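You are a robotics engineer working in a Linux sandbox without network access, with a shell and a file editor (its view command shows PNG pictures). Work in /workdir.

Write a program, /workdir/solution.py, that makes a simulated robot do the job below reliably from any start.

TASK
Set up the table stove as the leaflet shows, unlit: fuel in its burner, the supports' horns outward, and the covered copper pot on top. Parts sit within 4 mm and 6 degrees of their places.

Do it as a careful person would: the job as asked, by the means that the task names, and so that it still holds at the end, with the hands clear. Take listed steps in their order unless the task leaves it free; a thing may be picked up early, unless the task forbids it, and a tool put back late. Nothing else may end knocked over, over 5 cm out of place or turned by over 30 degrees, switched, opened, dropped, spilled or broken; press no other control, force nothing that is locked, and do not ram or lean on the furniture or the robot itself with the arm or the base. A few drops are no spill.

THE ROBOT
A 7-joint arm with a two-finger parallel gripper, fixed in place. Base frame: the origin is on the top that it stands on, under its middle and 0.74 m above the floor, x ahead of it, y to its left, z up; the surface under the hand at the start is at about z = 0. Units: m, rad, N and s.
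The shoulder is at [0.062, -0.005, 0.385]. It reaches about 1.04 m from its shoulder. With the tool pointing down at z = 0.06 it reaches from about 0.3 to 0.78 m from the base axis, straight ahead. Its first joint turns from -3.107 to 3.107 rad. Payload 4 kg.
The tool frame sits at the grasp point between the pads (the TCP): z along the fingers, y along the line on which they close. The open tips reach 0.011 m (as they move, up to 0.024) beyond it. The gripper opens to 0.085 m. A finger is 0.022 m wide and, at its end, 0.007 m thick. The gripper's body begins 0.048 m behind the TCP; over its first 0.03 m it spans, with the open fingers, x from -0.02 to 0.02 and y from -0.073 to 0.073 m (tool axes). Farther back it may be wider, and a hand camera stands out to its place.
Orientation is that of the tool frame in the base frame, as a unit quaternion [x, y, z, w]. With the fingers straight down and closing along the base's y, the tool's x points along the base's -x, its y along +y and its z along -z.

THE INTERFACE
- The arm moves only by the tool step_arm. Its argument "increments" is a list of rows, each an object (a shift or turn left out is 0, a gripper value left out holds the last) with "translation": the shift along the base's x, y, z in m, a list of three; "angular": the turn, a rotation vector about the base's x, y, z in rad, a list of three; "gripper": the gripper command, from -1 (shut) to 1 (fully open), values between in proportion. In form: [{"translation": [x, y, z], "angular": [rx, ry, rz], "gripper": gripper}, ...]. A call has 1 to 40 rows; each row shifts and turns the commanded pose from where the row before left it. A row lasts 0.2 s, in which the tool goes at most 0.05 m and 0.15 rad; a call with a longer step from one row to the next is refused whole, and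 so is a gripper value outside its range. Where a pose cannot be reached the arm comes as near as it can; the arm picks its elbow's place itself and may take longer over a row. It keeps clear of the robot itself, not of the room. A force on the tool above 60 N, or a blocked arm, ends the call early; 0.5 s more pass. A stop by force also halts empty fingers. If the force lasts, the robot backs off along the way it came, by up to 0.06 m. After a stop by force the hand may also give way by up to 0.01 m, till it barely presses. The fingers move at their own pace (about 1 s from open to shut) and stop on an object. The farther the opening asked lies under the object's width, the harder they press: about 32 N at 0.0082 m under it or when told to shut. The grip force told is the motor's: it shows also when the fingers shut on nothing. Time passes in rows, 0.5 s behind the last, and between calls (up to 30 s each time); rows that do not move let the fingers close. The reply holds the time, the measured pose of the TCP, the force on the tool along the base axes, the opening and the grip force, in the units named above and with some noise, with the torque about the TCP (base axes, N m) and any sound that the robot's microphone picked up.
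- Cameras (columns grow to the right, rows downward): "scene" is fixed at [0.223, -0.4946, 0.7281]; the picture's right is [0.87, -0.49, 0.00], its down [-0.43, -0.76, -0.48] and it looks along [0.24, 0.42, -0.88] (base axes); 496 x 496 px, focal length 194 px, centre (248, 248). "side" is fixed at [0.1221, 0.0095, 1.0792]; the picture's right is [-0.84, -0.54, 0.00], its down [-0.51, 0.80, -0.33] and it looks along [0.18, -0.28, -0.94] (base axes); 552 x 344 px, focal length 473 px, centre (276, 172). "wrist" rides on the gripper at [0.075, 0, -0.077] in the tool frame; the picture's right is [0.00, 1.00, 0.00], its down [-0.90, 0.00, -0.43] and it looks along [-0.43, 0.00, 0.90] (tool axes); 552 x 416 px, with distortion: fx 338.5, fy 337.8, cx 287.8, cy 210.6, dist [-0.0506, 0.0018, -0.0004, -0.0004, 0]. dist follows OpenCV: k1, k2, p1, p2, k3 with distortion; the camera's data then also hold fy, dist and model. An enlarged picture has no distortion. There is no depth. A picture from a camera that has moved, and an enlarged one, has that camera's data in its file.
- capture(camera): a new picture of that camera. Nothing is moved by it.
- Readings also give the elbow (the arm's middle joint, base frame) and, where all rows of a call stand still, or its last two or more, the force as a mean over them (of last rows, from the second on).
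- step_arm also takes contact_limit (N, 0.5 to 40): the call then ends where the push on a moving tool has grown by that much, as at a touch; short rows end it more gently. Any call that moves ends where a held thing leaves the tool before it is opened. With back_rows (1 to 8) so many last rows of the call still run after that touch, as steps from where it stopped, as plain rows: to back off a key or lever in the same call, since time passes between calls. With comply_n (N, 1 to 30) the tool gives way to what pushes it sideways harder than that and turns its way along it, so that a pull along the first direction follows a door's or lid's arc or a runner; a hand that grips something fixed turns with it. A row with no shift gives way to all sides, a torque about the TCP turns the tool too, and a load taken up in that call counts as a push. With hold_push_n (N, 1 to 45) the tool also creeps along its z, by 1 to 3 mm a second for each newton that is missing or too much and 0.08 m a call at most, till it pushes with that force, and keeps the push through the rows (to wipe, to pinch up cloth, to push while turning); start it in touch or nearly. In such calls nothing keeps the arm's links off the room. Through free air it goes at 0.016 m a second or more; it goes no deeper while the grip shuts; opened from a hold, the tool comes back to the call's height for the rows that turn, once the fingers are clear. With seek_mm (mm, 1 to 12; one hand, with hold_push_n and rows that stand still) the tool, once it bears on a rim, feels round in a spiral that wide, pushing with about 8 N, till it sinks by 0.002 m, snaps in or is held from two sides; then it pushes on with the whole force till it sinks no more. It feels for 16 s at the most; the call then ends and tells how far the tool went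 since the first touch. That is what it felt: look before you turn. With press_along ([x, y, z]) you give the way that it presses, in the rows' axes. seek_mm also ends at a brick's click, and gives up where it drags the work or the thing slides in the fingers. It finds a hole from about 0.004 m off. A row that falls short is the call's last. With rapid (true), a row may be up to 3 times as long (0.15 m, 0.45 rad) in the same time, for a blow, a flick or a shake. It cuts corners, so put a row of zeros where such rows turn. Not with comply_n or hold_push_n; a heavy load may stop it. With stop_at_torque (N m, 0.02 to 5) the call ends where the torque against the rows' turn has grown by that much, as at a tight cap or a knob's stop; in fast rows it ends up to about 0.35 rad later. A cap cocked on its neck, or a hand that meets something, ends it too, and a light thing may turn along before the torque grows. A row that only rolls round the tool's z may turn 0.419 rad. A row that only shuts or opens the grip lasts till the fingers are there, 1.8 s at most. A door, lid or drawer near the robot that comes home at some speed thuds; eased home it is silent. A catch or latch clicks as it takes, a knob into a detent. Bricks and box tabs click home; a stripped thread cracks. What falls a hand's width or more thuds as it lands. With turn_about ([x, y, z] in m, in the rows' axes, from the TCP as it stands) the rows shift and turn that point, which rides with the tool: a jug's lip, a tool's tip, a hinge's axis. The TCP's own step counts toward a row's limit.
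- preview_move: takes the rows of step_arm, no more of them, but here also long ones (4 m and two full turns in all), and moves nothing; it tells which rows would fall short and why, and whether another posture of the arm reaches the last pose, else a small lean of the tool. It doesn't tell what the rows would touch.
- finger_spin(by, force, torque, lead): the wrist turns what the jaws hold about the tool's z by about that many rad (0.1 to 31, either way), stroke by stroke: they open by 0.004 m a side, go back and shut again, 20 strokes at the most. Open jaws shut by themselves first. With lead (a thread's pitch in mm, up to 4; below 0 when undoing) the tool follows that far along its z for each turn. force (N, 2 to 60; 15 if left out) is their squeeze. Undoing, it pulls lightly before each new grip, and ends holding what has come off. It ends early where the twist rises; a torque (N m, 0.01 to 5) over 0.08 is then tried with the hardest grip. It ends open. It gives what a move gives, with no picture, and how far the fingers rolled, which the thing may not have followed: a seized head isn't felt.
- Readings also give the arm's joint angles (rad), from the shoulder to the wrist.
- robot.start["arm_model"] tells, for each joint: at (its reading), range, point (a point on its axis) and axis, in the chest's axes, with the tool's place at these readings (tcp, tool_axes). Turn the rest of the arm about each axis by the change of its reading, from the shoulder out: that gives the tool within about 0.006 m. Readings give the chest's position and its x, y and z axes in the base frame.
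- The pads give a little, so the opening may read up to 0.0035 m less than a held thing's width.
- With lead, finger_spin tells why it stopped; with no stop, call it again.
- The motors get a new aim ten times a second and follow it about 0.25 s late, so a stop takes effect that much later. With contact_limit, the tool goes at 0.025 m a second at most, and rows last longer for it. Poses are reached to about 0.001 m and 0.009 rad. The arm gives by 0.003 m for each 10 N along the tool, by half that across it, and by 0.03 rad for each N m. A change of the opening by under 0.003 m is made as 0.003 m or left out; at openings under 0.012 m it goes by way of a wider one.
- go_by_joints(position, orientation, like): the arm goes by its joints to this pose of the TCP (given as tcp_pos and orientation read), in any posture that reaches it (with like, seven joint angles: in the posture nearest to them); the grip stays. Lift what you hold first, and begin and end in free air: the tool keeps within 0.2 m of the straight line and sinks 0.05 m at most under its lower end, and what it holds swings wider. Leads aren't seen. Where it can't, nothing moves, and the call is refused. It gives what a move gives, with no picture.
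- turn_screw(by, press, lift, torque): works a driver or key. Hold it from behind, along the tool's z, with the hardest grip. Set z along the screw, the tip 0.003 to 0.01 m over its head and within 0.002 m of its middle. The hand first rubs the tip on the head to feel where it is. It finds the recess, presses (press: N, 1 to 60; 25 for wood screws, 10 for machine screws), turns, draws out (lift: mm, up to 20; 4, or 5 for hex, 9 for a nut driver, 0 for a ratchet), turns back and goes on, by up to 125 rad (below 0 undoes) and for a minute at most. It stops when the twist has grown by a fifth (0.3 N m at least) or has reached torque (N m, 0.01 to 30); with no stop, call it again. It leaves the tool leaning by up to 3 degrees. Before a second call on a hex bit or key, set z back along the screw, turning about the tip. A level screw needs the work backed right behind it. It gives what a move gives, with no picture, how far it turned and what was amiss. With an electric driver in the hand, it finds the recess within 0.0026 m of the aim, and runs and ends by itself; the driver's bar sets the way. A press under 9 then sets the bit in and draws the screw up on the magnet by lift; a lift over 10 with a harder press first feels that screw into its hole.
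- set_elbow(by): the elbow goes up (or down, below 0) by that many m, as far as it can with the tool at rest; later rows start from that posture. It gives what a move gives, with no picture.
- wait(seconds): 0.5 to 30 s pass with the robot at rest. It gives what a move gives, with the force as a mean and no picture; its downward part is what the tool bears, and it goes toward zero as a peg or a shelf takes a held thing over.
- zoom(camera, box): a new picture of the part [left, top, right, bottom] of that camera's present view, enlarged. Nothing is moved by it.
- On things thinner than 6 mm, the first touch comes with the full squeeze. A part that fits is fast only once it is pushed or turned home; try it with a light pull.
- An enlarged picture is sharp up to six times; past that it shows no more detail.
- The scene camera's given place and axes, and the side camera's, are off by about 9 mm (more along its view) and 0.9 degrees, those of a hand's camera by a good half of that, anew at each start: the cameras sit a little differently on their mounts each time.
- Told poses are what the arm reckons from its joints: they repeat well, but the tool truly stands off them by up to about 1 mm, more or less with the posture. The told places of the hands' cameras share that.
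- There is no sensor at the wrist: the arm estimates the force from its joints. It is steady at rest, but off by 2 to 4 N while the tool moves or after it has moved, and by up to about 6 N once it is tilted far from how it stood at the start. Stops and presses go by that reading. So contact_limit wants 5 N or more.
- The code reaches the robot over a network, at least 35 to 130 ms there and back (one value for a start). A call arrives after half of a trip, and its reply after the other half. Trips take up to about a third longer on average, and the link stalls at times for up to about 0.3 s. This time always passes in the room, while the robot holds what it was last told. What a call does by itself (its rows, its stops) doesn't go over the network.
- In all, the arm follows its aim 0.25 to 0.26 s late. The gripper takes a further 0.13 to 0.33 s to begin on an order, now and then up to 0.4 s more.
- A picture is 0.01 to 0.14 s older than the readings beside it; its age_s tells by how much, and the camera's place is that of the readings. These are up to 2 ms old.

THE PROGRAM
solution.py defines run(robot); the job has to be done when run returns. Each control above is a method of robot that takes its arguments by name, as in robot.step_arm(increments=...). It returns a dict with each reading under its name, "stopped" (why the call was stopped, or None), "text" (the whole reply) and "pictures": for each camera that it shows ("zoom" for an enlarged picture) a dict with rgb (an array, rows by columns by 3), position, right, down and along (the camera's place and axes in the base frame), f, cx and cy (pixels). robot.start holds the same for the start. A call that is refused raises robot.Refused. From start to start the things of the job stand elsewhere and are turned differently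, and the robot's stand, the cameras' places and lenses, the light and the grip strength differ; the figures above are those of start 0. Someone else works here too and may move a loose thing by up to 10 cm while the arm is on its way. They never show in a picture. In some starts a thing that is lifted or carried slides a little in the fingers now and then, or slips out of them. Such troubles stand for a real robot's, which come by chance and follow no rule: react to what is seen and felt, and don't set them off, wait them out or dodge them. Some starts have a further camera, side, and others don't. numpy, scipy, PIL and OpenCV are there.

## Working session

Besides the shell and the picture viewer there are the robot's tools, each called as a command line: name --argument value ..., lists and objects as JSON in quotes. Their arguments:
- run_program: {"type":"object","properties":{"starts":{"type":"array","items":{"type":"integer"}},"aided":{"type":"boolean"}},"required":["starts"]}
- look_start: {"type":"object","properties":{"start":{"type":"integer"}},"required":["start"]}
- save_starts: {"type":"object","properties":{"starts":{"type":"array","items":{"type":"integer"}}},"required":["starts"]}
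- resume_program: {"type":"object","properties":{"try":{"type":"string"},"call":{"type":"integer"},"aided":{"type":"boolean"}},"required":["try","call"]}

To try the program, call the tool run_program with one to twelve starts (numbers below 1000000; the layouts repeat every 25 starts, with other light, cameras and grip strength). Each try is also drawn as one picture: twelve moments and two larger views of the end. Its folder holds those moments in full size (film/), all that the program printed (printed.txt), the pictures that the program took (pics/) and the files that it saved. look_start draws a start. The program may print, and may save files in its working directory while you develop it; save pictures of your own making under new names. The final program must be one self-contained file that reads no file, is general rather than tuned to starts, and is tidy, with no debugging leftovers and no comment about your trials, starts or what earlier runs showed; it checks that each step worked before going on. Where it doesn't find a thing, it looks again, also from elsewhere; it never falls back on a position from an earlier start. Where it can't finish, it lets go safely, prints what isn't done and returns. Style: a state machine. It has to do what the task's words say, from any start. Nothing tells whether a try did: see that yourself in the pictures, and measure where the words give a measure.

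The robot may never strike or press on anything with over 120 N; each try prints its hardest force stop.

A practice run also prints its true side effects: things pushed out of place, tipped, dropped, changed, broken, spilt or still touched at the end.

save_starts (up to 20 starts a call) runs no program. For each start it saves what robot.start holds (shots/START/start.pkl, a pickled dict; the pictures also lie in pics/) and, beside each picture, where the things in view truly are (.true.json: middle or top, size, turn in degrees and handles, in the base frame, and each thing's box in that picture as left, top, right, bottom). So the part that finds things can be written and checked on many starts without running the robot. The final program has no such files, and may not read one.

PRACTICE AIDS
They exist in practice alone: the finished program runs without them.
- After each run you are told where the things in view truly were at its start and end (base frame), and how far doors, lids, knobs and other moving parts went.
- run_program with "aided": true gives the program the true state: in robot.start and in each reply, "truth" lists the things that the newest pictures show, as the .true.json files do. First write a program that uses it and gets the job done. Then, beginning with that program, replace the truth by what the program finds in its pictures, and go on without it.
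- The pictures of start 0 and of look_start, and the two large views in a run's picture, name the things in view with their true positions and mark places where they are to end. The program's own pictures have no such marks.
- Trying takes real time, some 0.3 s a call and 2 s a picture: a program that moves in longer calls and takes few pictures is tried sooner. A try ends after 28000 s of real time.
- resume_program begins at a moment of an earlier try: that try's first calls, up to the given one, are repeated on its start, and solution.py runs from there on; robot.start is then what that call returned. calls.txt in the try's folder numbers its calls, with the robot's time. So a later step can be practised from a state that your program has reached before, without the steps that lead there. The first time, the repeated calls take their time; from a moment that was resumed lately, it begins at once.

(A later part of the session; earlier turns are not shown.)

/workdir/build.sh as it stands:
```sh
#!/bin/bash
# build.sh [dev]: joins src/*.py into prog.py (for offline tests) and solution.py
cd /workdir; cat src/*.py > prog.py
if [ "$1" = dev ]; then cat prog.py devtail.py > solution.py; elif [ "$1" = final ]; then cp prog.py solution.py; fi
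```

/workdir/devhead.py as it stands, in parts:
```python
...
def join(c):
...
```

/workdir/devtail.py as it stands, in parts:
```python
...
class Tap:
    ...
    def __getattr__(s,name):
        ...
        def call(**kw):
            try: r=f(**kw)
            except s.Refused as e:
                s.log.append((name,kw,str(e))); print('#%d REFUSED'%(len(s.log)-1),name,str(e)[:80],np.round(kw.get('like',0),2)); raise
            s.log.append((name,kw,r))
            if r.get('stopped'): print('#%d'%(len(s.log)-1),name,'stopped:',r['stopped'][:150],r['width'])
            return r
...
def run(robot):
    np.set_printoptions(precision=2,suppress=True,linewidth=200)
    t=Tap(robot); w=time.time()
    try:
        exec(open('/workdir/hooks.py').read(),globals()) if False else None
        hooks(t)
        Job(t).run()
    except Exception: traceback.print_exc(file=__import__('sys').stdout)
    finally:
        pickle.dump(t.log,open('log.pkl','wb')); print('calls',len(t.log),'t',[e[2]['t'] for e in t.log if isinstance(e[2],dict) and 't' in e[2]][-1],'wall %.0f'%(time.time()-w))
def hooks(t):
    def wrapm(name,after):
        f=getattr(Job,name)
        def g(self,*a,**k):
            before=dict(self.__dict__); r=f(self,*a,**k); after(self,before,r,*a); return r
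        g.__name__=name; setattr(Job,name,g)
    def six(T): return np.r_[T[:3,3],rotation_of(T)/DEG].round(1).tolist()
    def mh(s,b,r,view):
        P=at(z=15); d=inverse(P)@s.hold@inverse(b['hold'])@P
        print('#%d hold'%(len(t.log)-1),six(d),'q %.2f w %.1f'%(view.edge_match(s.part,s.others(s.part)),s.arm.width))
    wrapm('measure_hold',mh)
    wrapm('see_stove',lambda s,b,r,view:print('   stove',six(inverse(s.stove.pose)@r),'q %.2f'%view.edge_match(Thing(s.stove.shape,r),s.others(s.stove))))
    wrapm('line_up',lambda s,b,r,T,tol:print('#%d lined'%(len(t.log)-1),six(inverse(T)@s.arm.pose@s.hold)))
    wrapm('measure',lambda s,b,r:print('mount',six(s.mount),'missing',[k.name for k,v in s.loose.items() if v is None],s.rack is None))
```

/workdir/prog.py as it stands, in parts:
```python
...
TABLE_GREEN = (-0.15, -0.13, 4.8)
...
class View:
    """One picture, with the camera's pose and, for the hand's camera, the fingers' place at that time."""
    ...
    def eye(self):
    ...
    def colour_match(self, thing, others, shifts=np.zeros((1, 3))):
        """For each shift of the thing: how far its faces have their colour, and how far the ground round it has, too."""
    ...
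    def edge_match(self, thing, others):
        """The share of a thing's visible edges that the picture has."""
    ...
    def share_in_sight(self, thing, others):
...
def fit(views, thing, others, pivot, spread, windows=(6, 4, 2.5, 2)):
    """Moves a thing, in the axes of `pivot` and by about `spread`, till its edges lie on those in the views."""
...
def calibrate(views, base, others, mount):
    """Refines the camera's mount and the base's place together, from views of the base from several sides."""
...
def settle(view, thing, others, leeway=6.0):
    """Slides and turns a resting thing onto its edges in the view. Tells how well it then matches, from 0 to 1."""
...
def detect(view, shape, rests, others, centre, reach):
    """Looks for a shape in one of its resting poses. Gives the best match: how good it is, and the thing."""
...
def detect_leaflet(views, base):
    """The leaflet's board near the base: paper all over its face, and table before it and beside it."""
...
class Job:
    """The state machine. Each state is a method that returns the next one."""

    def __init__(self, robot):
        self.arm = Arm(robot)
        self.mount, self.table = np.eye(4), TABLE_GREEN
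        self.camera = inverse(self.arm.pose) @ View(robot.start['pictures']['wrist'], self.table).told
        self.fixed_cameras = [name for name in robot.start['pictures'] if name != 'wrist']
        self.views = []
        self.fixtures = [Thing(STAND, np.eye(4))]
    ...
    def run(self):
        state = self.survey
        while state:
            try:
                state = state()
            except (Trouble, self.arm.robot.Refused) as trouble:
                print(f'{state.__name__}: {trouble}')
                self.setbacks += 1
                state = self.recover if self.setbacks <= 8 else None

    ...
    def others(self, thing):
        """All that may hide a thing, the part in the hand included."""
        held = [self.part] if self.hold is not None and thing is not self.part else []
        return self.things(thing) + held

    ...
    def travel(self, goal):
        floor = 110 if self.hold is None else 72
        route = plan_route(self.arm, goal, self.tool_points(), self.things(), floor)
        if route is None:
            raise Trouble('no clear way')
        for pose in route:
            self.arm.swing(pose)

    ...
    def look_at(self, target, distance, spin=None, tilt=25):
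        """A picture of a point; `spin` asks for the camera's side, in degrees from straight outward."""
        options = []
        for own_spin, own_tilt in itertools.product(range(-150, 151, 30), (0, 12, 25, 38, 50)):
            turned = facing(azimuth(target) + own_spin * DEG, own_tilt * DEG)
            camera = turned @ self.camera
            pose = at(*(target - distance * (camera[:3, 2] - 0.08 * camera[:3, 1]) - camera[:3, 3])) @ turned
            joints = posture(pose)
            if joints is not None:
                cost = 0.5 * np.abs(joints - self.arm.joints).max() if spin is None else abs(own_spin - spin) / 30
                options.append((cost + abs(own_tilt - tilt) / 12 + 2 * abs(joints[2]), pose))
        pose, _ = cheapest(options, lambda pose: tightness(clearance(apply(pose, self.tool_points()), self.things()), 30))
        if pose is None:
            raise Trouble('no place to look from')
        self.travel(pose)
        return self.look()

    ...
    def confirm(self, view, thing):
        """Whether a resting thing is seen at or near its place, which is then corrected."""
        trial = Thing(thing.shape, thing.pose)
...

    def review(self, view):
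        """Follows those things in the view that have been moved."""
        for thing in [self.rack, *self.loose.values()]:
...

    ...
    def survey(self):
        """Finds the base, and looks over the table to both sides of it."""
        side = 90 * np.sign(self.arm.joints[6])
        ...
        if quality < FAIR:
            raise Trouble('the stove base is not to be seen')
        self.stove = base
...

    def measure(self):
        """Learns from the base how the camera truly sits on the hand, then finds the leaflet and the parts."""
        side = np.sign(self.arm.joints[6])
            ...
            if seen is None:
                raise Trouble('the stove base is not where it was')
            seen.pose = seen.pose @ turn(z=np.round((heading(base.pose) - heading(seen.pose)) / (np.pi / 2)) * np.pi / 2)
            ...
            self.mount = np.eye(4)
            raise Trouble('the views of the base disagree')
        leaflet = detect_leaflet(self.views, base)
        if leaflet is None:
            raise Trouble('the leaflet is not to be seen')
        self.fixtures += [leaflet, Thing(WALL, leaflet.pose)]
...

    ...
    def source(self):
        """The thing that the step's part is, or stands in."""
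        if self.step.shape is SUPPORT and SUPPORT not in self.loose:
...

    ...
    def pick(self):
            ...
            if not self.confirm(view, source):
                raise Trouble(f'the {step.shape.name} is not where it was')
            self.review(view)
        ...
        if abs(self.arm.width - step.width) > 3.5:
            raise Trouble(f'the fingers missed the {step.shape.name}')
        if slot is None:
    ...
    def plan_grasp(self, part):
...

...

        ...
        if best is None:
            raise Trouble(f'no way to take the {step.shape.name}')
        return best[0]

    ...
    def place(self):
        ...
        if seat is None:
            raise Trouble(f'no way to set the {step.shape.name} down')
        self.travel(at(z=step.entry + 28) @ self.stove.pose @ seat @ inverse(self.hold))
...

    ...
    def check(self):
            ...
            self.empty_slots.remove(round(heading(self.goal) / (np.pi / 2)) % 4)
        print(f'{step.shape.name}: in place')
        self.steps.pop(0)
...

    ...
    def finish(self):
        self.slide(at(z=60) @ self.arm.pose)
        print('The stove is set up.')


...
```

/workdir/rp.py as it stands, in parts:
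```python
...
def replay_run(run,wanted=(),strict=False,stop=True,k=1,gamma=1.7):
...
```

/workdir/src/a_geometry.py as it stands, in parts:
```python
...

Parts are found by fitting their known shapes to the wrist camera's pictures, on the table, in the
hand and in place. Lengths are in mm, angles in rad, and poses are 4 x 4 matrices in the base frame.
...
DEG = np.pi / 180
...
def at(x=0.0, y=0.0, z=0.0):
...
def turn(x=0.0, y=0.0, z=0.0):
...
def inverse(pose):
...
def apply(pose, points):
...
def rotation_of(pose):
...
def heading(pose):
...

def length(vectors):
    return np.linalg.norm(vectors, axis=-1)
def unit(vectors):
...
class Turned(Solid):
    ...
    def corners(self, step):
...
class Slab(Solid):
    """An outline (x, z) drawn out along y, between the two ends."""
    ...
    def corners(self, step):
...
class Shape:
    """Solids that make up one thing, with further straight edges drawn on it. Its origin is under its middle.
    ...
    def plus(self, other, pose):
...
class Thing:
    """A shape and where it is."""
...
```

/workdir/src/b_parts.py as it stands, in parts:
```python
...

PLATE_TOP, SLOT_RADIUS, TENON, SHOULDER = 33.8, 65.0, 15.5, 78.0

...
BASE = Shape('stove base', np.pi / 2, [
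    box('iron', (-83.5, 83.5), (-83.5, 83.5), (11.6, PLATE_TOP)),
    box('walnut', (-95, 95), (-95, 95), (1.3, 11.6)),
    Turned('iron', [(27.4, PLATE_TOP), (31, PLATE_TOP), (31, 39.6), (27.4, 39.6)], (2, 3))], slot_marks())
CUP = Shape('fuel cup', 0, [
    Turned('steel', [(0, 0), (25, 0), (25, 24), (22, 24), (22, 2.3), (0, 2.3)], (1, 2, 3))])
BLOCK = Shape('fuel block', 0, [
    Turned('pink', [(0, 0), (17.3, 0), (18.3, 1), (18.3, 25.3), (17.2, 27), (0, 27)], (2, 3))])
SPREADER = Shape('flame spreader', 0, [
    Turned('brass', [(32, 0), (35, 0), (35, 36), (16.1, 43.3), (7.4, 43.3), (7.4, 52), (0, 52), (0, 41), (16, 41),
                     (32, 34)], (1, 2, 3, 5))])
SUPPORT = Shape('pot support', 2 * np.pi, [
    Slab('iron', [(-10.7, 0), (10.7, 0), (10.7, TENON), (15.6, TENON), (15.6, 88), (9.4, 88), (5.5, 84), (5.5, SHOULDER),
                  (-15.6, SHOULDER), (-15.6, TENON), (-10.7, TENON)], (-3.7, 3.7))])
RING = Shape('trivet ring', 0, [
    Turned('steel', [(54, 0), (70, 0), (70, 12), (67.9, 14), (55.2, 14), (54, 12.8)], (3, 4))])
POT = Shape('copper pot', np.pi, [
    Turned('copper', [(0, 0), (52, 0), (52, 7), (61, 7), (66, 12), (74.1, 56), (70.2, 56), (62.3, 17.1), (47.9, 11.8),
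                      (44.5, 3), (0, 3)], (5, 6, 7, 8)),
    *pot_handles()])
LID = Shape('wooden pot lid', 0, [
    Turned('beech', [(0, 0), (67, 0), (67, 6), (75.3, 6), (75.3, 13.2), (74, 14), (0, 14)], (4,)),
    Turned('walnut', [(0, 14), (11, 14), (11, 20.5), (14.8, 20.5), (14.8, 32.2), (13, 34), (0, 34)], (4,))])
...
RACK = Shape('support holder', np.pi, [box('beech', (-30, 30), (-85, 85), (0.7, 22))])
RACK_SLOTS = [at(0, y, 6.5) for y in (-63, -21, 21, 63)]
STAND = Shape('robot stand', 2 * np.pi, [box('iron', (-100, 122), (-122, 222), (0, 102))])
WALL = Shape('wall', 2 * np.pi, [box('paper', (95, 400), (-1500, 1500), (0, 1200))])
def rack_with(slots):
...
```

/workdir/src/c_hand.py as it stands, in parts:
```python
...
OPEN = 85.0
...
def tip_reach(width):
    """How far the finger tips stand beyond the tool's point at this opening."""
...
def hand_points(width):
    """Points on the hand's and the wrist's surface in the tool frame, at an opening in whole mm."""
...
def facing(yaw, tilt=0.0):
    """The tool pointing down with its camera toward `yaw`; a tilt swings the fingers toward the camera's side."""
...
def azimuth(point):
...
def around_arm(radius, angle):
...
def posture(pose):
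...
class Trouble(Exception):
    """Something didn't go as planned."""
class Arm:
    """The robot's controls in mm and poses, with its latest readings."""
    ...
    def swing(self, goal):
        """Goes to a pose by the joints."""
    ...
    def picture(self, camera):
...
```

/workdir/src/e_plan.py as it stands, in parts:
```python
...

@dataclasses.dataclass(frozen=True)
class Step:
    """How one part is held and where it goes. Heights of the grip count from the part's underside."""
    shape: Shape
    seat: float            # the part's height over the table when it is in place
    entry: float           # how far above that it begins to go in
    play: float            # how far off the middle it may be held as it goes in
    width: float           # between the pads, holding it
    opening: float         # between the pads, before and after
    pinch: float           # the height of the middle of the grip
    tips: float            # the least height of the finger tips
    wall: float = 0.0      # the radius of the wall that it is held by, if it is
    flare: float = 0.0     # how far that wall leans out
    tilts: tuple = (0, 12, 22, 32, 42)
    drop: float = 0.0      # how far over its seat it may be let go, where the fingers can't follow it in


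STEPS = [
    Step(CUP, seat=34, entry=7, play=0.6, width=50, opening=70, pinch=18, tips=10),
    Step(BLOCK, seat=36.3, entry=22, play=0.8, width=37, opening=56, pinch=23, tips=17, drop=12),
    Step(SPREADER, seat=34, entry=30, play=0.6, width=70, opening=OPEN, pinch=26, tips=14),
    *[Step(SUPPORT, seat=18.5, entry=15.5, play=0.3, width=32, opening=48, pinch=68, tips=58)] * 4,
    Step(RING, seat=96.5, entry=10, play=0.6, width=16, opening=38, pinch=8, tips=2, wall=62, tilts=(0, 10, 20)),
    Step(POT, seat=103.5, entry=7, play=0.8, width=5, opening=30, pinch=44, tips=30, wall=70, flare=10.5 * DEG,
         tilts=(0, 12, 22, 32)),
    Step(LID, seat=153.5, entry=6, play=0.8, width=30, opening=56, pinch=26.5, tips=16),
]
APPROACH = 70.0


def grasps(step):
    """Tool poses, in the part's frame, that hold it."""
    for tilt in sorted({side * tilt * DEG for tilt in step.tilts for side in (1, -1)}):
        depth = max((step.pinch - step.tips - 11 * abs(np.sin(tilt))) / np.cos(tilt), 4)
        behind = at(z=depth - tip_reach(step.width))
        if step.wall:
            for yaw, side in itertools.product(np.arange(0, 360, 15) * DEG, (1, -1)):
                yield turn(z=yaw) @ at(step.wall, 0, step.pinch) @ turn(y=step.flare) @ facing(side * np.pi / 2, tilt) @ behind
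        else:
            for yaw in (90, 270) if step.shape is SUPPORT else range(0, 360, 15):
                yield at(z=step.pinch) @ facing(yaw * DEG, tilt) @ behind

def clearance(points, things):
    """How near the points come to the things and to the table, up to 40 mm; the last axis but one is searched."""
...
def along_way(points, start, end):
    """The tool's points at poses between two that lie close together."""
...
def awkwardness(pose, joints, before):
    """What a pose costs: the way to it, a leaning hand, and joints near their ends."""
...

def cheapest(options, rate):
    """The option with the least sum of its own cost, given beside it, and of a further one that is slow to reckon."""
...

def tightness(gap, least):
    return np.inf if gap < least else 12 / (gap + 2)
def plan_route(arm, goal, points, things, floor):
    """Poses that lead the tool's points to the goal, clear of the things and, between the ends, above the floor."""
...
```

```bash
cd /workdir && python - <<'E'
import re
p='src/b_parts.py'; s=open(p).read()
s=s.replace("PLATE_TOP, SLOT_RADIUS, TENON, SHOULDER = 33.8, 65.0, 15.5, 78.0","PLATE_TOP = 33.8")
s=s.replace("(22, 24), (22, 2.3), (0, 2.3)], (1, 2, 3))","(22, 24), (22, 9.3), (0, 9.3)], (1, 2, 3))")
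a=s.index("SUPPORT = Shape"); b=s.index("RING = Shape")
s=s[:a]+"""SUPPORT = Shape('pot support', 2 * np.pi, [
    Slab('iron', [(-11.65, 0), (9.65, 0), (9.65, 16.9), (15.8, 16.9), (15.6, 88), (9.7, 88), (5.7, 83), (5.7, 78),
                  (-15.5, 78), (-14.6, 16.9), (-11.65, 16.9)], (-3.55, 3.55))])
"""+s[b:]
s=s.replace("RACK_SLOTS = [at(0, y, 6.5)","RACK_SLOTS = [at(1, y, 6.5)")
s=s.replace("STAND = Shape","STOVE_SLOTS = [turn(z=k * np.pi / 2) @ at(66, 0, 18.3) for k in range(4)]\nSTAND = Shape")
s+='''

def rests(shape, ground):
    """The poses in which a part may come to rest on level ground."""
    turns = {SUPPORT: (90, -90), CUP: (0, 90, 180), BLOCK: (0, 90), SPREADER: (0, 90)}.get(shape, (0,))
    tipped = [turn(x=angle * DEG) for angle in turns]
    return [at(z=ground - apply(pose, shape.corners)[:, 2].min()) @ pose for pose in tipped]
'''
open(p,'w').write(s)

p='src/e_plan.py'; s=open(p).read()
a=s.index("@dataclasses"); b=s.index("def clearance")
s=s[:a]+'''@dataclasses.dataclass(frozen=True)
class Step:
    """How one part is held and where it goes. Heights of the grip count from the part's underside."""
    shape: Shape
    seats: list            # its poses on the stove that will do
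    entry: float           # how far above its seat it begins to go in
    play: float            # how far off the middle it may be held as it goes in
    width: float           # between the pads, holding it
    opening: float         # between the pads, before and after
    pinch: float           # the height of the middle of the grip
    tips: float            # the least height of the finger tips
    wall: float = 0.0      # the radius of the wall that it is held by, if it is
    flare: float = 0.0     # how far that wall leans out
    tilts: tuple = (0, 12, 22, 32, 42)


def turned_seats(height, yaws=range(0, 360, 15)):
    return [at(z=height) @ turn(z=yaw * DEG) for yaw in yaws]


STEPS = [
    Step(CUP, turned_seats(34), entry=7, play=0.7, width=50, opening=70, pinch=18, tips=10),
    Step(BLOCK, turned_seats(43.5), entry=15, play=0.9, width=37, opening=56, pinch=23, tips=17),
    Step(SPREADER, turned_seats(34), entry=30, play=0.6, width=70, opening=OPEN, pinch=26, tips=14),
    *[Step(SUPPORT, STOVE_SLOTS, entry=15.5, play=0.4, width=32, opening=48, pinch=68, tips=58)] * 4,
    Step(RING, turned_seats(96.5), entry=10, play=0.7, width=16, opening=38, pinch=8, tips=2, wall=62, tilts=(0, 10, 20)),
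    Step(POT, turned_seats(103.5, (90, 270)), entry=7, play=0.8, width=5, opening=30, pinch=44, tips=30, wall=70,
         flare=10.5 * DEG, tilts=(0, 12, 22, 32)),
    Step(LID, turned_seats(153.5), entry=6, play=0.8, width=30, opening=56, pinch=26.5, tips=16),
]
APPROACH = 70.0


def grasps(step):
    """Tool poses, in the part's frame, that hold it."""
    for tilt in sorted({side * tilt * DEG for tilt in step.tilts for side in (1, -1)}):
        depth = max((step.pinch - step.tips - 11 * abs(np.sin(tilt))) / np.cos(tilt), 4)
        behind = at(z=depth - tip_reach(step.width))
        if step.wall:
            for yaw, side in itertools.product(np.arange(0, 360, 15) * DEG, (1, -1)):
                yield turn(z=yaw) @ at(step.wall, 0, step.pinch) @ turn(y=step.flare) @ facing(side * np.pi / 2, tilt) @ behind
        else:
            for yaw in (90, 270) if step.shape is SUPPORT else range(0, 360, 15):
                yield at(z=step.pinch) @ facing(yaw * DEG, tilt) @ behind


'''+s[b:]
a=s.index("def cheapest"); b=s.index("def tightness")
s=s[:a]+'''def cheapest(options, rate, enough):
    """The option with the least sum of its own cost, given beside it, and of a further one that is slow to reckon.

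    The search ends once `enough` options have proved possible.
    """
    best, least = None, np.inf
    for cost, option in sorted(options, key=lambda entry: entry[0]):
        if cost >= least or not enough:
            break
        cost += rate(option)
        enough -= cost < np.inf
        if cost < least:
            best, least = option, cost
    return best, least


'''+s[b:]
open(p,'w').write(s)
E
cat > src/f_job.py <<'E'


# ---------------------------------------------------------------- the job

GOOD, FAIR = 0.55, 0.35
PATIENCE = 8
UPRIGHT = [np.eye(4)]


class Job:
    """The state machine. Each state is a method that returns the next one."""

    def __init__(self, robot):
        self.arm = Arm(robot)
        self.mount, self.table = np.eye(4), TABLE_GREEN
        self.camera = inverse(self.arm.pose) @ View(robot.start['pictures']['wrist'], self.table).told
        self.fixed_cameras = [name for name in robot.start['pictures'] if name != 'wrist']
        self.views = []
        self.fixtures = [Thing(STAND, np.eye(4))]
        self.stove = self.rack = self.leaflet = None
        self.loose, self.last_seen = {}, {}
        self.full_slots, self.taken_seats = list(RACK_SLOTS), []
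        self.steps = list(STEPS)
        self.centre = np.eye(4)
        self.part = self.hold = None
        self.hold_match = 0
        self.setbacks = 0

    def run(self):
        state = self.survey
        while state:
            try:
                state = state()
            except (Trouble, self.arm.robot.Refused) as trouble:
                print(f'{state.__name__}: {trouble}')
                self.setbacks += 1
                state = self.recover if self.setbacks <= PATIENCE else None

    # ------------------------------------------------------------ what is known of the room

    @property
    def step(self):
        return self.steps[0]

    @property
    def from_rack(self):
        """Whether the step's part still stands in the holder."""
        return self.step.shape is SUPPORT and len(self.full_slots) == self.steps.count(self.step)

    @property
    def source(self):
        """The thing that the step's part is, or stands in."""
        return self.rack if self.from_rack else self.loose.get(self.step.shape)

    def things(self, *but):
        known = [*self.fixtures, self.stove, self.rack, *self.loose.values()]
        return [thing for thing in known if thing is not None and thing not in but]

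    def others(self, thing):
        """All that may hide a thing, the part in the hand included."""
        held = [self.part] if self.hold is not None and thing is not self.part else []
        return self.things(thing) + held

    def seats(self):
        """The part's poses on the stove that will do; pot and lid follow the part under them."""
        centre = self.centre if self.step.shape in (POT, LID) else np.eye(4)
        return [centre @ seat for seat in self.step.seats
                if self.step.shape is not SUPPORT or all(length(seat[:3, 3] - other) > 20 for other in self.taken_seats)]

    def tool_points(self):
        points = hand_points(round(self.arm.width))
        if self.hold is None:
            return points
        return np.vstack([points, apply(self.hold, self.part.shape.corners[::3])])

    def is_gripping(self):
        return abs(self.arm.width - self.step.width) < min(3.5, self.step.width / 2)

    # ------------------------------------------------------------ moving and looking

    def travel(self, goal):
        floor = 110 if self.hold is None else 72
        route = plan_route(self.arm, goal, self.tool_points(), self.things(), floor)
        if route is None:
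            raise Trouble('no clear way')
        for pose in route:
            self.arm.swing(pose)

    def slide(self, goal, **feeling):
        self.arm.slide(goal, **feeling)
        if self.arm.stopped:
            raise Trouble(self.arm.stopped)

    def look(self):
        view = View(self.arm.picture('wrist'), self.table, self.mount, self.arm.pose, self.arm.width)
        if not self.views:
            self.table = view.table
        self.views = self.views[-11:] + [view]
        if self.hold is not None:
            self.part.pose = self.arm.pose @ self.hold
        return view

    def look_at(self, target, distance, spin=None, tilt=25):
        """A picture of a point; `spin` asks for the camera's side, in degrees from straight outward."""
        options = []
        for own_spin, own_tilt in itertools.product(range(-150, 151, 30), (0, 12, 25, 38, 50)):
            turned = facing(azimuth(target) + own_spin * DEG, own_tilt * DEG)
            camera = turned @ self.camera
            pose = at(*(target - distance * (camera[:3, 2] - 0.08 * camera[:3, 1]) - camera[:3, 3])) @ turned
            joints = posture(pose)
            if joints is not None:
                cost = 0.5 * np.abs(joints - self.arm.joints).max() if spin is None else abs(own_spin - spin) / 30
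                options.append((cost + abs(own_tilt - tilt) / 12 + 2 * abs(joints[2]), pose))
        pose, _ = cheapest(options, lambda pose: tightness(clearance(apply(pose, self.tool_points()), self.things()), 30), 4)
        if pose is None:
            raise Trouble('no place to look from')
        self.travel(pose)
        return self.look()

    def best_detection(self, views, shape, poses, centre, reach, but=None):
        best, others = (GOOD, None), self.others(but)
        for view in views:
            quality, thing = detect(view, shape, poses, others, centre, reach)
            if quality > best[0]:
                best = quality, thing
                if quality > 0.7 and view.share_in_sight(thing, others) > 0.95:
                    break
        return best[1]

    def confirm(self, view, thing):
        """Whether a resting thing is seen at or near its place, which is then corrected."""
        trial = Thing(thing.shape, thing.pose)
        if settle(view, trial, self.others(thing), 6) < GOOD:
            trial = self.best_detection([view], thing.shape, [thing.pose], thing.middle, 140, thing)
        if trial:
            thing.pose = trial.pose
        return trial is not None

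    def review(self, view, *but):
        """Follows those things in the view that have been moved."""
        for thing in [self.rack, *self.loose.values()]:
            if thing and thing not in but and view.share_in_sight(thing, self.others(thing)) > 0.6:
                self.confirm(view, thing)

    def measure_hold(self, view):
        """Fits the part in the hand, where it may have slid or swung between the pads."""
        part, others = self.part, self.others(self.part)
        grip = self.arm.pose @ at(z=tip_reach(self.arm.width) - 10)
        firm = np.array([1, 0.4, 1, 0.02, 0.03, 0.02])
        if self.hold_match and not self.step.wall:
            firm *= [1, 0, 1, 0, 1, 0]

        def trial(slid):
            return fit([view], Thing(part.shape, grip @ slid @ inverse(grip) @ part.pose), others, grip, firm, (8, 5, 3, 2))

        def match(thing):
            return view.edge_match(thing, others)

        best = trial(np.eye(4))
        if match(best) < (0.8 * self.hold_match or 0.6):
            slides = itertools.product((-4, 0, 4), (0, 5, 10), (-0.3, -0.15, 0, 0.15, 0.3))
            other = max((trial(at(x, 0, z) @ turn(y=swing)) for x, z, swing in slides), key=match)
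            best = other if match(other) > match(best) + 0.1 else best
        if not self.hold_match or match(best) > match(part) + 0.08:
            part.pose, self.hold_match = best.pose, match(best)
            self.hold = inverse(self.arm.pose) @ part.pose

    def see_stove(self, view):
        """Where the stove appears in this view; the small errors that the picture has, it has for a held part, too."""
        seen = Thing(self.stove.shape, self.stove.pose)
        fit([view], seen, self.others(self.stove), seen.pose @ at(z=PLATE_TOP), [2, 2, 1, 0.004, 0.004, 0.01])
        return seen.pose

    # ------------------------------------------------------------ planning

    def plan_grasp(self, part):
        step, things, others = self.step, self.things(), self.things(self.source)
        options = []
        for grasp in grasps(step):
            pose = part.pose @ grasp
            joints = posture(pose)
            if joints is not None:
                options.append((awkwardness(pose, joints, self.arm.joints), (grasp, joints)))

        def rate(option):
            grasp, joints = option
            pose = part.pose @ grasp
            way = along_way(hand_points(round(step.opening)), pose @ at(z=-APPROACH), pose)
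            if posture(pose @ at(z=-APPROACH)) is None or posture(at(z=60) @ pose) is None or clearance(way, things).min() < 1.5:
                return np.inf
            return tightness(clearance(way, others).min(), 1.5) + self.plan_place(inverse(grasp), joints, others, 2)[1]

        best, _ = cheapest(options, rate, 14)
        if best is None:
            raise Trouble(f'no way to take the {step.shape.name}')
        return best[0]

    def plan_place(self, hold, joints_before, things, enough):
        step, options = self.step, []
        for seat in self.seats():
            pose = self.stove.pose @ seat @ inverse(hold)
            joints = posture(pose)
            if joints is not None:
                options.append((awkwardness(pose, joints, joints_before), seat))

        def rate(seat):
            pose = self.stove.pose @ seat @ inverse(hold)
            above, behind = at(z=step.entry + 30) @ pose, pose @ at(z=-APPROACH)
            if posture(above) is None or posture(behind) is None:
                return np.inf
            ways = [along_way(hand_points(round(step.width)), above, pose), along_way(hand_points(round(step.opening)), behind, pose)]
            return tightness(clearance(np.vstack(ways), things).min(), 1.0)

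        return cheapest(options, rate, enough)

    # ------------------------------------------------------------ states

    def survey(self):
        """Finds the base, and looks over the table to both sides of it."""
        side, ahead = 90 * np.sign(self.arm.joints[6]), azimuth(self.arm.pose[:3, 3])
        self.stove = None
        views = [self.look_at(around_arm(450, ahead), 600, side)]
        views += [View(self.arm.picture(name), TABLE_GREEN) for name in self.fixed_cameras]
        quality, base = max((detect(view, BASE, UPRIGHT, self.things(), around_arm(400, ahead), 600) for view in views),
                            key=lambda entry: entry[0])
        if quality < FAIR:
            raise Trouble('the stove base is not to be seen')
        self.stove = base
        angles = azimuth(base.middle) + np.array([-0.6, 0, 0.6])
        for angle in angles if angles[1] > ahead else angles[::-1]:
            self.look_at(around_arm(450, angle), 600, side)
        return self.measure

    def measure(self):
        """Learns from the base how the camera truly sits on the hand, then finds the leaflet and the parts."""
        side = np.sign(self.arm.joints[6])
        base, close = self.stove, []
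        for spin, tilt in ((90, 25), (30, 0), (-30, 25), (-120, 0)):
            view = self.look_at(base.middle, 270, side * spin, tilt)
            _, seen = detect(view, BASE, UPRIGHT, [], base.middle, 130)
            if seen is None:
                raise Trouble('the stove base is not where it was')
            seen.pose = turned_like(seen.pose, base.pose)
            trials = [fit([view], Thing(BASE, at(*(lift * unit(view.eye - seen.middle))) @ seen.pose), [], at(*seen.middle),
                          [8, 8, 8, 0.01, 0.01, 0.04], (12, 8, 5, 3, 2)) for lift in (-16, 0, 16)]
            best = max(trials, key=lambda trial: view.edge_match(trial, []))
            if not close:
                base.pose = seen.pose
            view.pose = base.pose @ inverse(best.pose) @ view.pose
            close.append(view)
        mount = calibrate(close, base, [], self.mount)
        if min(view.edge_match(base, []) for view in close) < GOOD:
            raise Trouble('the views of the base disagree')
        self.mount = mount
        for view in self.views:
            view.pose = view.told @ mount
        self.leaflet = detect_leaflet(self.views, base)
        if self.leaflet is None:
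            raise Trouble('the leaflet is not to be seen')
        self.fixtures += [self.leaflet, Thing(WALL, self.leaflet.pose)]
        base.pose = turned_like(base.pose, self.leaflet.pose)
        for shape in (POT, LID, RING, SPREADER, CUP, BLOCK):
            thing = self.best_detection(self.views, shape, UPRIGHT, base.middle, 620)
            if thing:
                self.loose[shape] = thing
        self.rack = self.best_detection(self.views, rack_with(self.full_slots), UPRIGHT, base.middle, 450)
        return self.choose

    def choose(self):
        if not self.steps:
            return self.finish
        return self.pick if self.source else self.find

    def find(self):
        """Looks for the step's part: round the place where it was last, then all over the table."""
        shape = rack_with(self.full_slots) if self.from_rack else self.step.shape
        poses = UPRIGHT if self.from_rack else rests(shape, 0) + rests(shape, PLATE_TOP)
        last = self.last_seen.get(self.step.shape)
        lookouts = [] if last is None else [(last * [1, 1, 0], 380, None), (last * [1, 1, 0], 380, 0)]
        lookouts += [(around_arm(420, azimuth(self.stove.middle) + angle), 520, None) for angle in (0, 0.55, 1.0, -0.55, -1.0)]
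        self.arm.grip(OPEN)
        for target, distance, spin in lookouts:
            view = self.look_at(target, distance, spin)
            self.review(view)
            thing = self.best_detection([view], shape, poses, target, distance)
            if thing and self.from_rack:
                self.rack = thing
            elif thing:
                self.loose[shape] = thing
            if thing:
                return self.pick
        raise Trouble(f'the {shape.name} is not to be seen')

    def pick(self):
        step, source = self.step, self.source
        slot = min(self.full_slots, key=lambda slot: length((source.pose @ slot)[:2, 3])) if self.from_rack else np.eye(4)
        rest = rack_with([other for other in self.full_slots if other is not slot])
        self.arm.grip(step.opening)
        for _ in range(4):
            part = Thing(step.shape, source.pose @ slot)
            grasp = self.plan_grasp(part)
            planned = part.pose @ grasp
            self.travel(planned @ at(z=-APPROACH))
            view = self.look()
            self.last_seen[step.shape] = source.middle
            if not self.confirm(view, source):
                self.forget_source()
                raise Trouble(f'the {step.shape.name} is not where it was')
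            self.review(view, source)
            part.pose = source.pose @ slot
            if self.from_rack:
                fit([view], part, [Thing(rest, source.pose)], part.pose, [1, 1, 0, 0.015, 0.005, 0.015], (4, 3, 2))
            pose = part.pose @ grasp
            way = along_way(hand_points(round(step.opening)), pose @ at(z=-APPROACH), pose)
            if (length(pose[:3, 3] - planned[:3, 3]) < 12 and length(rotation_of(pose @ inverse(planned))) < 0.15
                    and clearance(way, self.things()).min() > 0.5):
                break
        else:
            raise Trouble(f'no steady sight of the {step.shape.name}')
        self.slide(pose @ at(z=15 - APPROACH))
        self.slide(pose, pace=5, contact_limit=10)
        self.arm.grip(0)
        if not self.is_gripping():
            raise Trouble(f'the fingers missed the {step.shape.name}')
        if self.from_rack:
            self.full_slots, self.rack.shape = [other for other in self.full_slots if other is not slot], rest
        else:
            self.forget_source()
        self.part, self.hold, self.hold_match = part, inverse(self.arm.pose) @ part.pose, 0
        self.slide(at(z=35) @ self.arm.pose, pace=10)
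        self.measure_hold(self.look())
        return self.place

    def forget_source(self):
        if self.from_rack:
            self.rack = None
        else:
            del self.loose[self.step.shape]

    def place(self):
        step = self.step
        seat, _ = self.plan_place(self.hold, self.arm.joints, self.things(), 5)
        if seat is None:
            raise Trouble(f'no way to set the {step.shape.name} down')
        self.travel(at(z=step.entry + 28) @ self.stove.pose @ seat @ inverse(self.hold))
        for height in (12, 7):
            view = self.look()
            self.measure_hold(view)
            target = self.see_stove(view) @ seat
            self.slide(at(z=step.entry + height) @ target @ inverse(self.hold), pace=8)
        for height in (4, 3, 2, 2):
            self.slide(at(z=step.entry + height) @ target @ inverse(self.hold), pace=8)
            if length((self.arm.pose @ self.hold - target)[:2, 3]) < step.play:
                break
        for push in (9, 16):
            self.arm.slide(at(z=-4 - self.height_over(target)) @ self.arm.pose, pace=3, contact_limit=push)
            if self.height_over(target) < 2 or not self.is_gripping():
                break
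        if self.height_over(target) > 2.5 or not self.is_gripping():
            raise Trouble(f'the {step.shape.name} stops {self.height_over(target):.0f} mm short')
        self.arm.grip(step.opening)
        self.part.pose, self.hold = self.stove.pose @ seat, None
        self.last_seen[step.shape] = self.part.middle
        self.slide(self.arm.pose @ at(z=-APPROACH))
        return self.check

    def height_over(self, target):
        return (self.arm.pose @ self.hold - target)[2, 3]

    def check(self):
        """Sees whether the part that was let go sits in its place."""
        step, view = self.step, self.look()
        seat = inverse(self.stove.pose) @ self.part.pose
        stove = Thing(self.stove.shape, self.stove.pose)
        both = Thing(stove.shape.plus(step.shape, seat), stove.pose)
        fit([view], both, self.things(self.stove), stove.pose @ at(z=PLATE_TOP), [2, 2, 1, 0.004, 0.004, 0.01])
        stove.pose = both.pose
        seen = Thing(step.shape, stove.pose @ seat)
        others = [stove, *self.things(self.stove)]
        fit([view], seen, others, seen.pose, [2, 2, 0.5, 0.02, 0.02, 0.03])
        error = inverse(stove.pose @ seat) @ seen.pose
        self.debug = error, view.edge_match(seen, others), view.colour_match(seen, others)[0]
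        if view.edge_match(seen, others) < FAIR:
            raise Trouble(f'the {step.shape.name} is not in its place')
        self.centre = at(*(seat @ error)[:2, 3])
        self.stove.shape = self.stove.shape.plus(step.shape, self.centre @ at(*-seat[:2, 3]) @ seat)
        if step.shape is SUPPORT:
            self.taken_seats.append(seat[:3, 3])
        print(f'{step.shape.name}: in place')
        self.steps.pop(0)
        self.setbacks = 0
        return self.choose

    def recover(self):
        """Gets clear after a setback, and takes the job up again where it stands."""
        if self.leaflet is None:
            return self.survey
        if self.hold is not None and self.is_gripping():
            self.slide(at(z=25) @ self.arm.pose)
            return self.place
        if self.hold is not None:
            self.last_seen[self.step.shape] = apply(self.arm.pose @ self.hold, self.part.shape.middle)
            self.hold = None
        self.arm.grip(self.step.opening)
        if clearance(apply(self.arm.pose, self.tool_points()), self.things()) < 35:
            self.slide(self.arm.pose @ at(z=-50))
        return self.choose

    def finish(self):
        self.slide(at(z=60) @ self.arm.pose)
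        print('The stove is set up.')


def run(robot):
    Job(robot).run()
E
python - <<'E'
p='/workdir/src/a_geometry.py'; s=open(p).read()
s=s.replace('''def length(vectors):''','''def turned_like(pose, model):
    """The pose, turned by quarter turns about its z to face as nearly as it can like the model."""
    return pose @ turn(z=np.round((heading(model) - heading(pose)) / (np.pi / 2)) * np.pi / 2)


def length(vectors):''')
open(p,'w').write(s)
p='/workdir/devtail.py'; s=open(p).read()
a=s.index("def hooks(t):")
s=s[:a].replace("        exec(open('/workdir/hooks.py').read(),globals()) if False else None\n","")+'''def hooks(t):
    def wrapm(name,after):
        f=getattr(Job,name)
        def g(self,*a,**k):
            before=dict(self.__dict__)
            try: r=None; r=f(self,*a,**k); return r
            finally:
                try: after(self,before,r,*a)
                except Exception as e: print('hook',name,repr(e))
        g.__name__=name; setattr(Job,name,g)
    def six(T): return np.r_[T[:3,3],rotation_of(T)/DEG].round(1).tolist()
    def n(): return '#%d'%(len(t.log)-1)
    def mh(s,b,r,view):
        P=at(z=15); d=inverse(P)@s.hold@inverse(b['hold'])@P
        note(n(),'hold',six(d),'q %.2f w %.1f'%(view.edge_match(s.part,s.others(s.part)),s.arm.width))
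    def note(*a): t.notes.append(' '.join(str(x) for x in a))
    t.notes=NOTES
    wrapm('measure_hold',mh)
    wrapm('see_stove',lambda s,b,r,view:note('   stove',six(inverse(s.stove.pose)@r),'q %.2f'%view.edge_match(Thing(s.stove.shape,r),s.others(s.stove))))
    wrapm('height_over',lambda s,b,r,T:note(n(),'at',six(inverse(T)@s.arm.pose@s.hold)))
    wrapm('check',lambda s,b,r:note(n(),'check',six(s.debug[0]),np.round(np.hstack(s.debug[1:]),2)))
    wrapm('measure',lambda s,b,r:print('mount',six(s.mount),'found',len(s.loose),s.rack is not None))
NOTES=[]
_print=print
def print(*a,**k):
    NOTES.append(' '.join(str(x) for x in a))
    if not str(a[0]).endswith('in place'): _print(*a,**k)
'''
s=s.replace("if r.get('stopped'): print(","if r.get('stopped'): (print if 'changed by as much' not in r['stopped'] else lambda *a:NOTES.append(a[0]+' touch '+str(r['force'])))(")
s=s.replace("pickle.dump(t.log,open('log.pkl','wb'));","pickle.dump(t.log,open('log.pkl','wb')); open('notes.txt','w').write('\\n'.join(x for i,x in enumerate(NOTES) if not i or x!=NOTES[i-1]));")
open(p,'w').write(s)
E
./build.sh dev; cat devtail.py | head -30; time python - <<'E'
import sys; sys.path.insert(0,'/workdir')
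from rp import *
job,ims,log=replay_run('runs/011_start2',[34])
E
```

```text
# ---- dev logging
import pickle, time, traceback
class Tap:
    def __init__(s, robot): s._r=robot; s.start=robot.start; s.Refused=robot.Refused; s.log=[('start',{},robot.start)]
    def __getattr__(s,name):
        f=getattr(s._r,name)
        def call(**kw):
            try: r=f(**kw)
            except s.Refused as e:
                s.log.append((name,kw,str(e))); print('#%d REFUSED'%(len(s.log)-1),name,str(e)[:80],np.round(kw.get('like',0),2)); raise
            s.log.append((name,kw,r))
            if r.get('stopped'): (print if 'changed by as much' not in r['stopped'] else lambda *a:NOTES.append(a[0]+' touch '+str(r['force'])))('#%d'%(len(s.log)-1),name,'stopped:',r['stopped'][:150],r['width'])
            return r
        return call
def run(robot):
    np.set_printoptions(precision=2,suppress=True,linewidth=200)
    t=Tap(robot); w=time.time()
    try:
        hooks(t)
        Job(t).run()
    except Exception: traceback.print_exc(file=__import__('sys').stdout)
    finally:
        pickle.dump(t.log,open('log.pkl','wb')); open('notes.txt','w').write('\n'.join(x for i,x in enumerate(NOTES) if not i or x!=NOTES[i-1])); print('calls',len(t.log),'t',[e[2]['t'] for e in t.log if isinstance(e[2],dict) and 't' in e[2]][-1],'wall %.0f'%(time.time()-w))
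def hooks(t):
    def wrapm(name,after):
        f=getattr(Job,name)
        def g(self,*a,**k):
            before=dict(self.__dict__)
replay ends: done
real	0m14.939s
user	0m14.930s
sys	0m0.176s
```

run_program --starts '[2]'

```text
start 2: the program ran to its end; ended at 392 s after 256 calls; force stops 0; side effects: none; picture: runs/012_start2/film.png
truly, at the start (base frame, m): stove base middle [0.494, -0.082, 0.021], turned -35.0 degrees; fuel cup middle [0.389, -0.247, 0.012], turned -166.0 degrees; fuel block middle [0.254, -0.243, 0.014], turned -93.0 degrees; flame spreader middle [0.446, 0.184, 0.026], turned -9.0 degrees; pot support middle [0.535, -0.304, 0.05], turned 59.0 degrees; pot support middle [0.571, -0.326, 0.05], turned 59.0 degrees; pot support middle [0.607, -0.348, 0.05], turned 59.0 degrees; pot support middle [0.643, -0.37, 0.05], turned 59.0 degrees; trivet ring middle [0.296, 0.027, 0.007], turned -39.0 degrees; copper pot middle [0.717, -0.244, 0.028], turned -38.0 degrees; wooden pot lid middle [0.221, 0.237, 0.017], turned 21.0 degrees; support holder middle [0.589, -0.338, 0.011], turned -31.0 degrees
truly, at the end (base frame, m): stove base middle [0.494, -0.082, 0.021], turned -35.0 degrees; fuel cup middle [0.494, -0.082, 0.046], turned -171.0 degrees; fuel block middle [0.493, -0.082, 0.057], turned -128.0 degrees; flame spreader middle [0.494, -0.082, 0.06], turned -29.0 degrees; pot support middle [0.532, -0.028, 0.062], turned 55.0 degrees; pot support middle [0.44, -0.044, 0.062], turned 144.0 degrees; pot support middle [0.547, -0.12, 0.062], turned -35.0 degrees; pot support middle [0.456, -0.137, 0.062], turned -125.0 degrees; trivet ring middle [0.494, -0.083, 0.103], turned 16.0 degrees; copper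 pot middle [0.493, -0.084, 0.129], turned -37.0 degrees; wooden pot lid middle [0.493, -0.083, 0.167], turned 31.0 degrees; leaflet middle [0.76, 0.046, 0.133], turned -46.0 degrees; support holder middle [0.588, -0.337, 0.011], turned -31.0 degrees
mount [-3.1, 0.8, 17.5, 0.3, 0.1, 0.4] found 6 True
pick: the fingers missed the fuel block
The stove is set up.
calls 257 t 391.8 wall 442
```

```bash
cd /workdir && cat runs/012_start2/notes.txt
```

```text
mount [-3.1, 0.8, 17.5, 0.3, 0.1, 0.4] found 6 True
#29 hold [-4.4, -0.1, 6.0, 0.1, -7.5, 0.0] q 0.48 w 49.1
#32 hold [-0.4, 0.0, 0.0, 0.0, -0.2, -0.0] q 0.51 w 49.1
   stove [-0.1, 0.1, 0.4, -0.1, 0.0, 0.0] q 0.90
#34 hold [0.3, 0.0, -0.6, -0.0, -0.2, 0.0] q 0.48 w 49.1
   stove [-0.2, -0.2, 0.3, -0.1, 0.0, -0.0] q 0.89
#36 at [0.4, -0.0, 10.5, 0.2, -0.0, -0.1]
#37 at [1.3, -0.0, -3.0, -0.0, -0.0, -0.2]
fuel cup: in place
#40 check [0.0, 0.1, 0.2, -0.1, -0.0, -0.0] [0.96 0.98]
pick: the fingers missed the fuel block
#61 hold [1.3, 0.1, -0.3, -0.2, 0.1, 0.0] q 0.76 w 36.8
#64 hold [-0.3, 0.0, -0.7, -0.0, -0.4, 0.0] q 0.82 w 36.8
   stove [-0.2, -0.2, 0.3, -0.0, 0.1, 0.0] q 0.88
#66 hold [-0.0, -0.0, -0.0, 0.0, 0.0, 0.0] q 0.75 w 36.8
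   stove [-0.2, -0.1, 0.3, -0.0, 0.1, 0.1] q 0.92
#68 at [-0.6, 0.5, 19.3, -0.2, 0.3, 0.0]
#69 touch [0.3, -0.4, 3.3]
#69 at [0.1, 0.4, 0.6, -0.2, 0.3, 0.0]
fuel block: in place
#72 check [-0.5, 0.3, 0.2, -0.3, 0.0, -0.0] [0.88 0.97]
#81 hold [0.1, -0.6, -0.1, 0.1, -0.0, 0.0] q 0.73 w 69.2
#85 hold [-0.0, -0.0, 0.0, 0.0, 0.0, 0.0] q 0.60 w 69.2
   stove [0.0, -0.0, 0.2, -0.0, 0.1, 0.0] q 0.95
#87 hold [-0.5, -0.0, 0.8, -0.0, -0.2, 0.0] q 0.55 w 69.2
   stove [0.1, -0.0, 0.4, -0.0, 0.2, 0.0] q 0.94
#89 at [0.3, -0.6, 33.8, 0.1, 0.4, 0.0]
#90 at [0.5, 0.3, -1.2, 0.2, 0.2, 0.1]
flame spreader: in place
#93 check [0.3, 0.3, -0.2, 0.4, -0.2, -0.0] [0.92 0.83]
#101 hold [0.1, 0.3, 0.4, -0.2, 0.8, 0.1] q 0.72 w 32.1
#105 hold [-0.5, -0.0, 0.2, 0.0, -1.0, 0.0] q 0.60 w 32.1
   stove [-0.2, -0.1, -0.5, 0.1, 0.1, -0.0] q 0.87
#107 hold [-0.0, 0.0, 0.0, 0.0, 0.0, 0.0] q 0.60 w 32.1
   stove [-0.4, -0.1, -0.4, 0.1, 0.1, 0.0] q 0.83
#112 at [-0.3, -0.5, 17.0, -0.2, 0.0, 0.2]
#113 at [0.2, -0.2, -0.0, 0.0, 0.1, 0.1]
pot support: in place
#116 check [0.4, -0.5, 0.0, 0.2, -0.0, -0.0] [0.67 0.59]
#124 hold [0.1, 0.4, 0.1, -0.4, -0.0, -0.4] q 0.60 w 32.1
#129 hold [0.2, -0.0, 0.4, 0.0, 0.2, -0.0] q 0.63 w 32.1
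   stove [0.0, -0.0, 0.2, -0.1, -0.1, -0.0] q 0.84
#131 hold [-0.0, 0.0, 0.0, 0.0, 0.0, 0.0] q 0.66 w 32.1
   stove [-0.1, -0.4, -0.0, -0.1, -0.0, 0.0] q 0.82
#133 at [-0.1, 0.2, 19.6, -0.2, 0.1, -0.2]
#134 touch [0.2, -0.7, 1.2]
#134 at [0.0, -0.6, -0.4, -0.2, 0.1, -0.2]
pot support: in place
#137 check [0.5, -0.4, 0.0, 0.3, -0.2, -0.0] [0.84 0.54]
#146 hold [-0.4, 0.4, -0.1, 0.1, 0.6, 0.0] q 0.69 w 32.1
#151 hold [-0.0, -0.0, 0.5, -0.0, 0.0, -0.0] q 0.42 w 32.1
   stove [-0.4, 0.4, 0.1, 0.2, -0.1, 0.1] q 0.91
#153 hold [-0.0, 0.0, 0.5, 0.0, -0.0, 0.0] q 0.50 w 32.1
   stove [-0.3, 0.3, -0.1, 0.2, -0.2, 0.0] q 0.88
#158 at [0.3, -0.3, 17.2, -0.1, -0.1, 0.1]
#159 at [0.3, 0.0, -0.7, -0.2, -0.1, -0.0]
pot support: in place
#162 check [-0.3, -0.7, 0.0, 0.2, -0.1, 0.2] [0.49 0.46]
#171 hold [-0.6, 0.1, -0.3, -0.2, -0.2, -0.0] q 0.63 w 31.6
#177 hold [0.9, 0.0, 0.6, 0.0, 0.1, -0.0] q 0.61 w 31.6
   stove [0.1, 0.1, 0.4, 0.0, -0.1, -0.0] q 0.82
#179 hold [-0.0, -0.0, 0.0, 0.0, 0.0, 0.0] q 0.64 w 31.6
   stove [0.0, 0.2, 0.2, 0.0, -0.1, -0.0] q 0.81
#184 at [-0.1, 0.9, 17.4, 0.3, -0.4, 0.4]
#185 at [0.5, 1.1, -0.3, 0.1, -0.3, 0.4]
pot support: in place
#188 check [0.0, -0.0, 0.0, -0.2, -0.1, 0.3] [0.67 0.51]
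#197 hold [-0.3, -0.4, 0.5, -0.2, -1.0, 0.2] q 0.56 w 17.2
#201 hold [-0.4, -1.0, -0.5, -0.5, 0.2, 0.6] q 0.86 w 17.2
   stove [-0.1, 0.2, -0.2, 0.2, -0.0, -0.0] q 0.82
#203 hold [0.2, -0.1, -0.4, 0.0, 0.3, -0.1] q 0.88 w 17.2
   stove [-0.3, 0.3, -0.1, 0.2, -0.1, 0.1] q 0.84
#205 at [0.1, -0.3, 14.3, 0.1, -0.2, 0.2]
#206 at [0.3, -0.4, 0.2, 0.2, 0.0, 0.1]
trivet ring: in place
#209 check [0.1, -0.3, 0.0, -0.4, -0.0, -0.0] [0.92 0.85]
#219 hold [0.1, -0.1, 4.0, -0.6, -0.5, -0.4] q 0.59 w 5.2
#223 hold [-0.0, 0.0, 0.0, 0.0, 0.0, 0.0] q 0.57 w 5.2
   stove [-0.4, -0.6, -0.2, 0.2, -0.0, 0.0] q 0.73
#225 hold [-0.0, 0.0, 0.0, 0.0, 0.0, 0.0] q 0.55 w 5.2
   stove [-0.6, -0.4, -0.2, 0.1, 0.0, -0.0] q 0.71
#227 at [-0.5, 0.2, 10.8, 0.2, -0.1, -0.2]
#228 at [-0.3, 0.1, -4.0, -0.1, -0.0, -0.3]
copper pot: in place
#231 check [0.2, 0.4, -0.2, 0.9, 0.3, -0.1] [0.36 0.78]
#241 hold [0.3, -0.6, -0.2, 0.1, -0.2, 0.0] q 0.72 w 29.5
#246 hold [0.6, -0.0, -0.1, 0.0, -0.3, 0.0] q 0.66 w 29.5
   stove [-0.0, -0.2, -0.2, 0.0, 0.0, -0.0] q 0.51
#248 hold [-0.0, 0.0, 0.0, 0.0, 0.0, 0.0] q 0.59 w 29.5
   stove [0.6, -0.1, -0.1, 0.0, 0.0, 0.1] q 0.43
#251 at [-0.7, -0.2, 9.2, -0.4, 0.2, 0.1]
#252 at [-0.1, -0.5, -3.2, -0.3, 0.3, 0.1]
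wooden pot lid: in place
#255 check [0.0, -0.0, -0.0, 0.1, 0.2, 0.0] [0.41 0.79]
The stove is set up.
```

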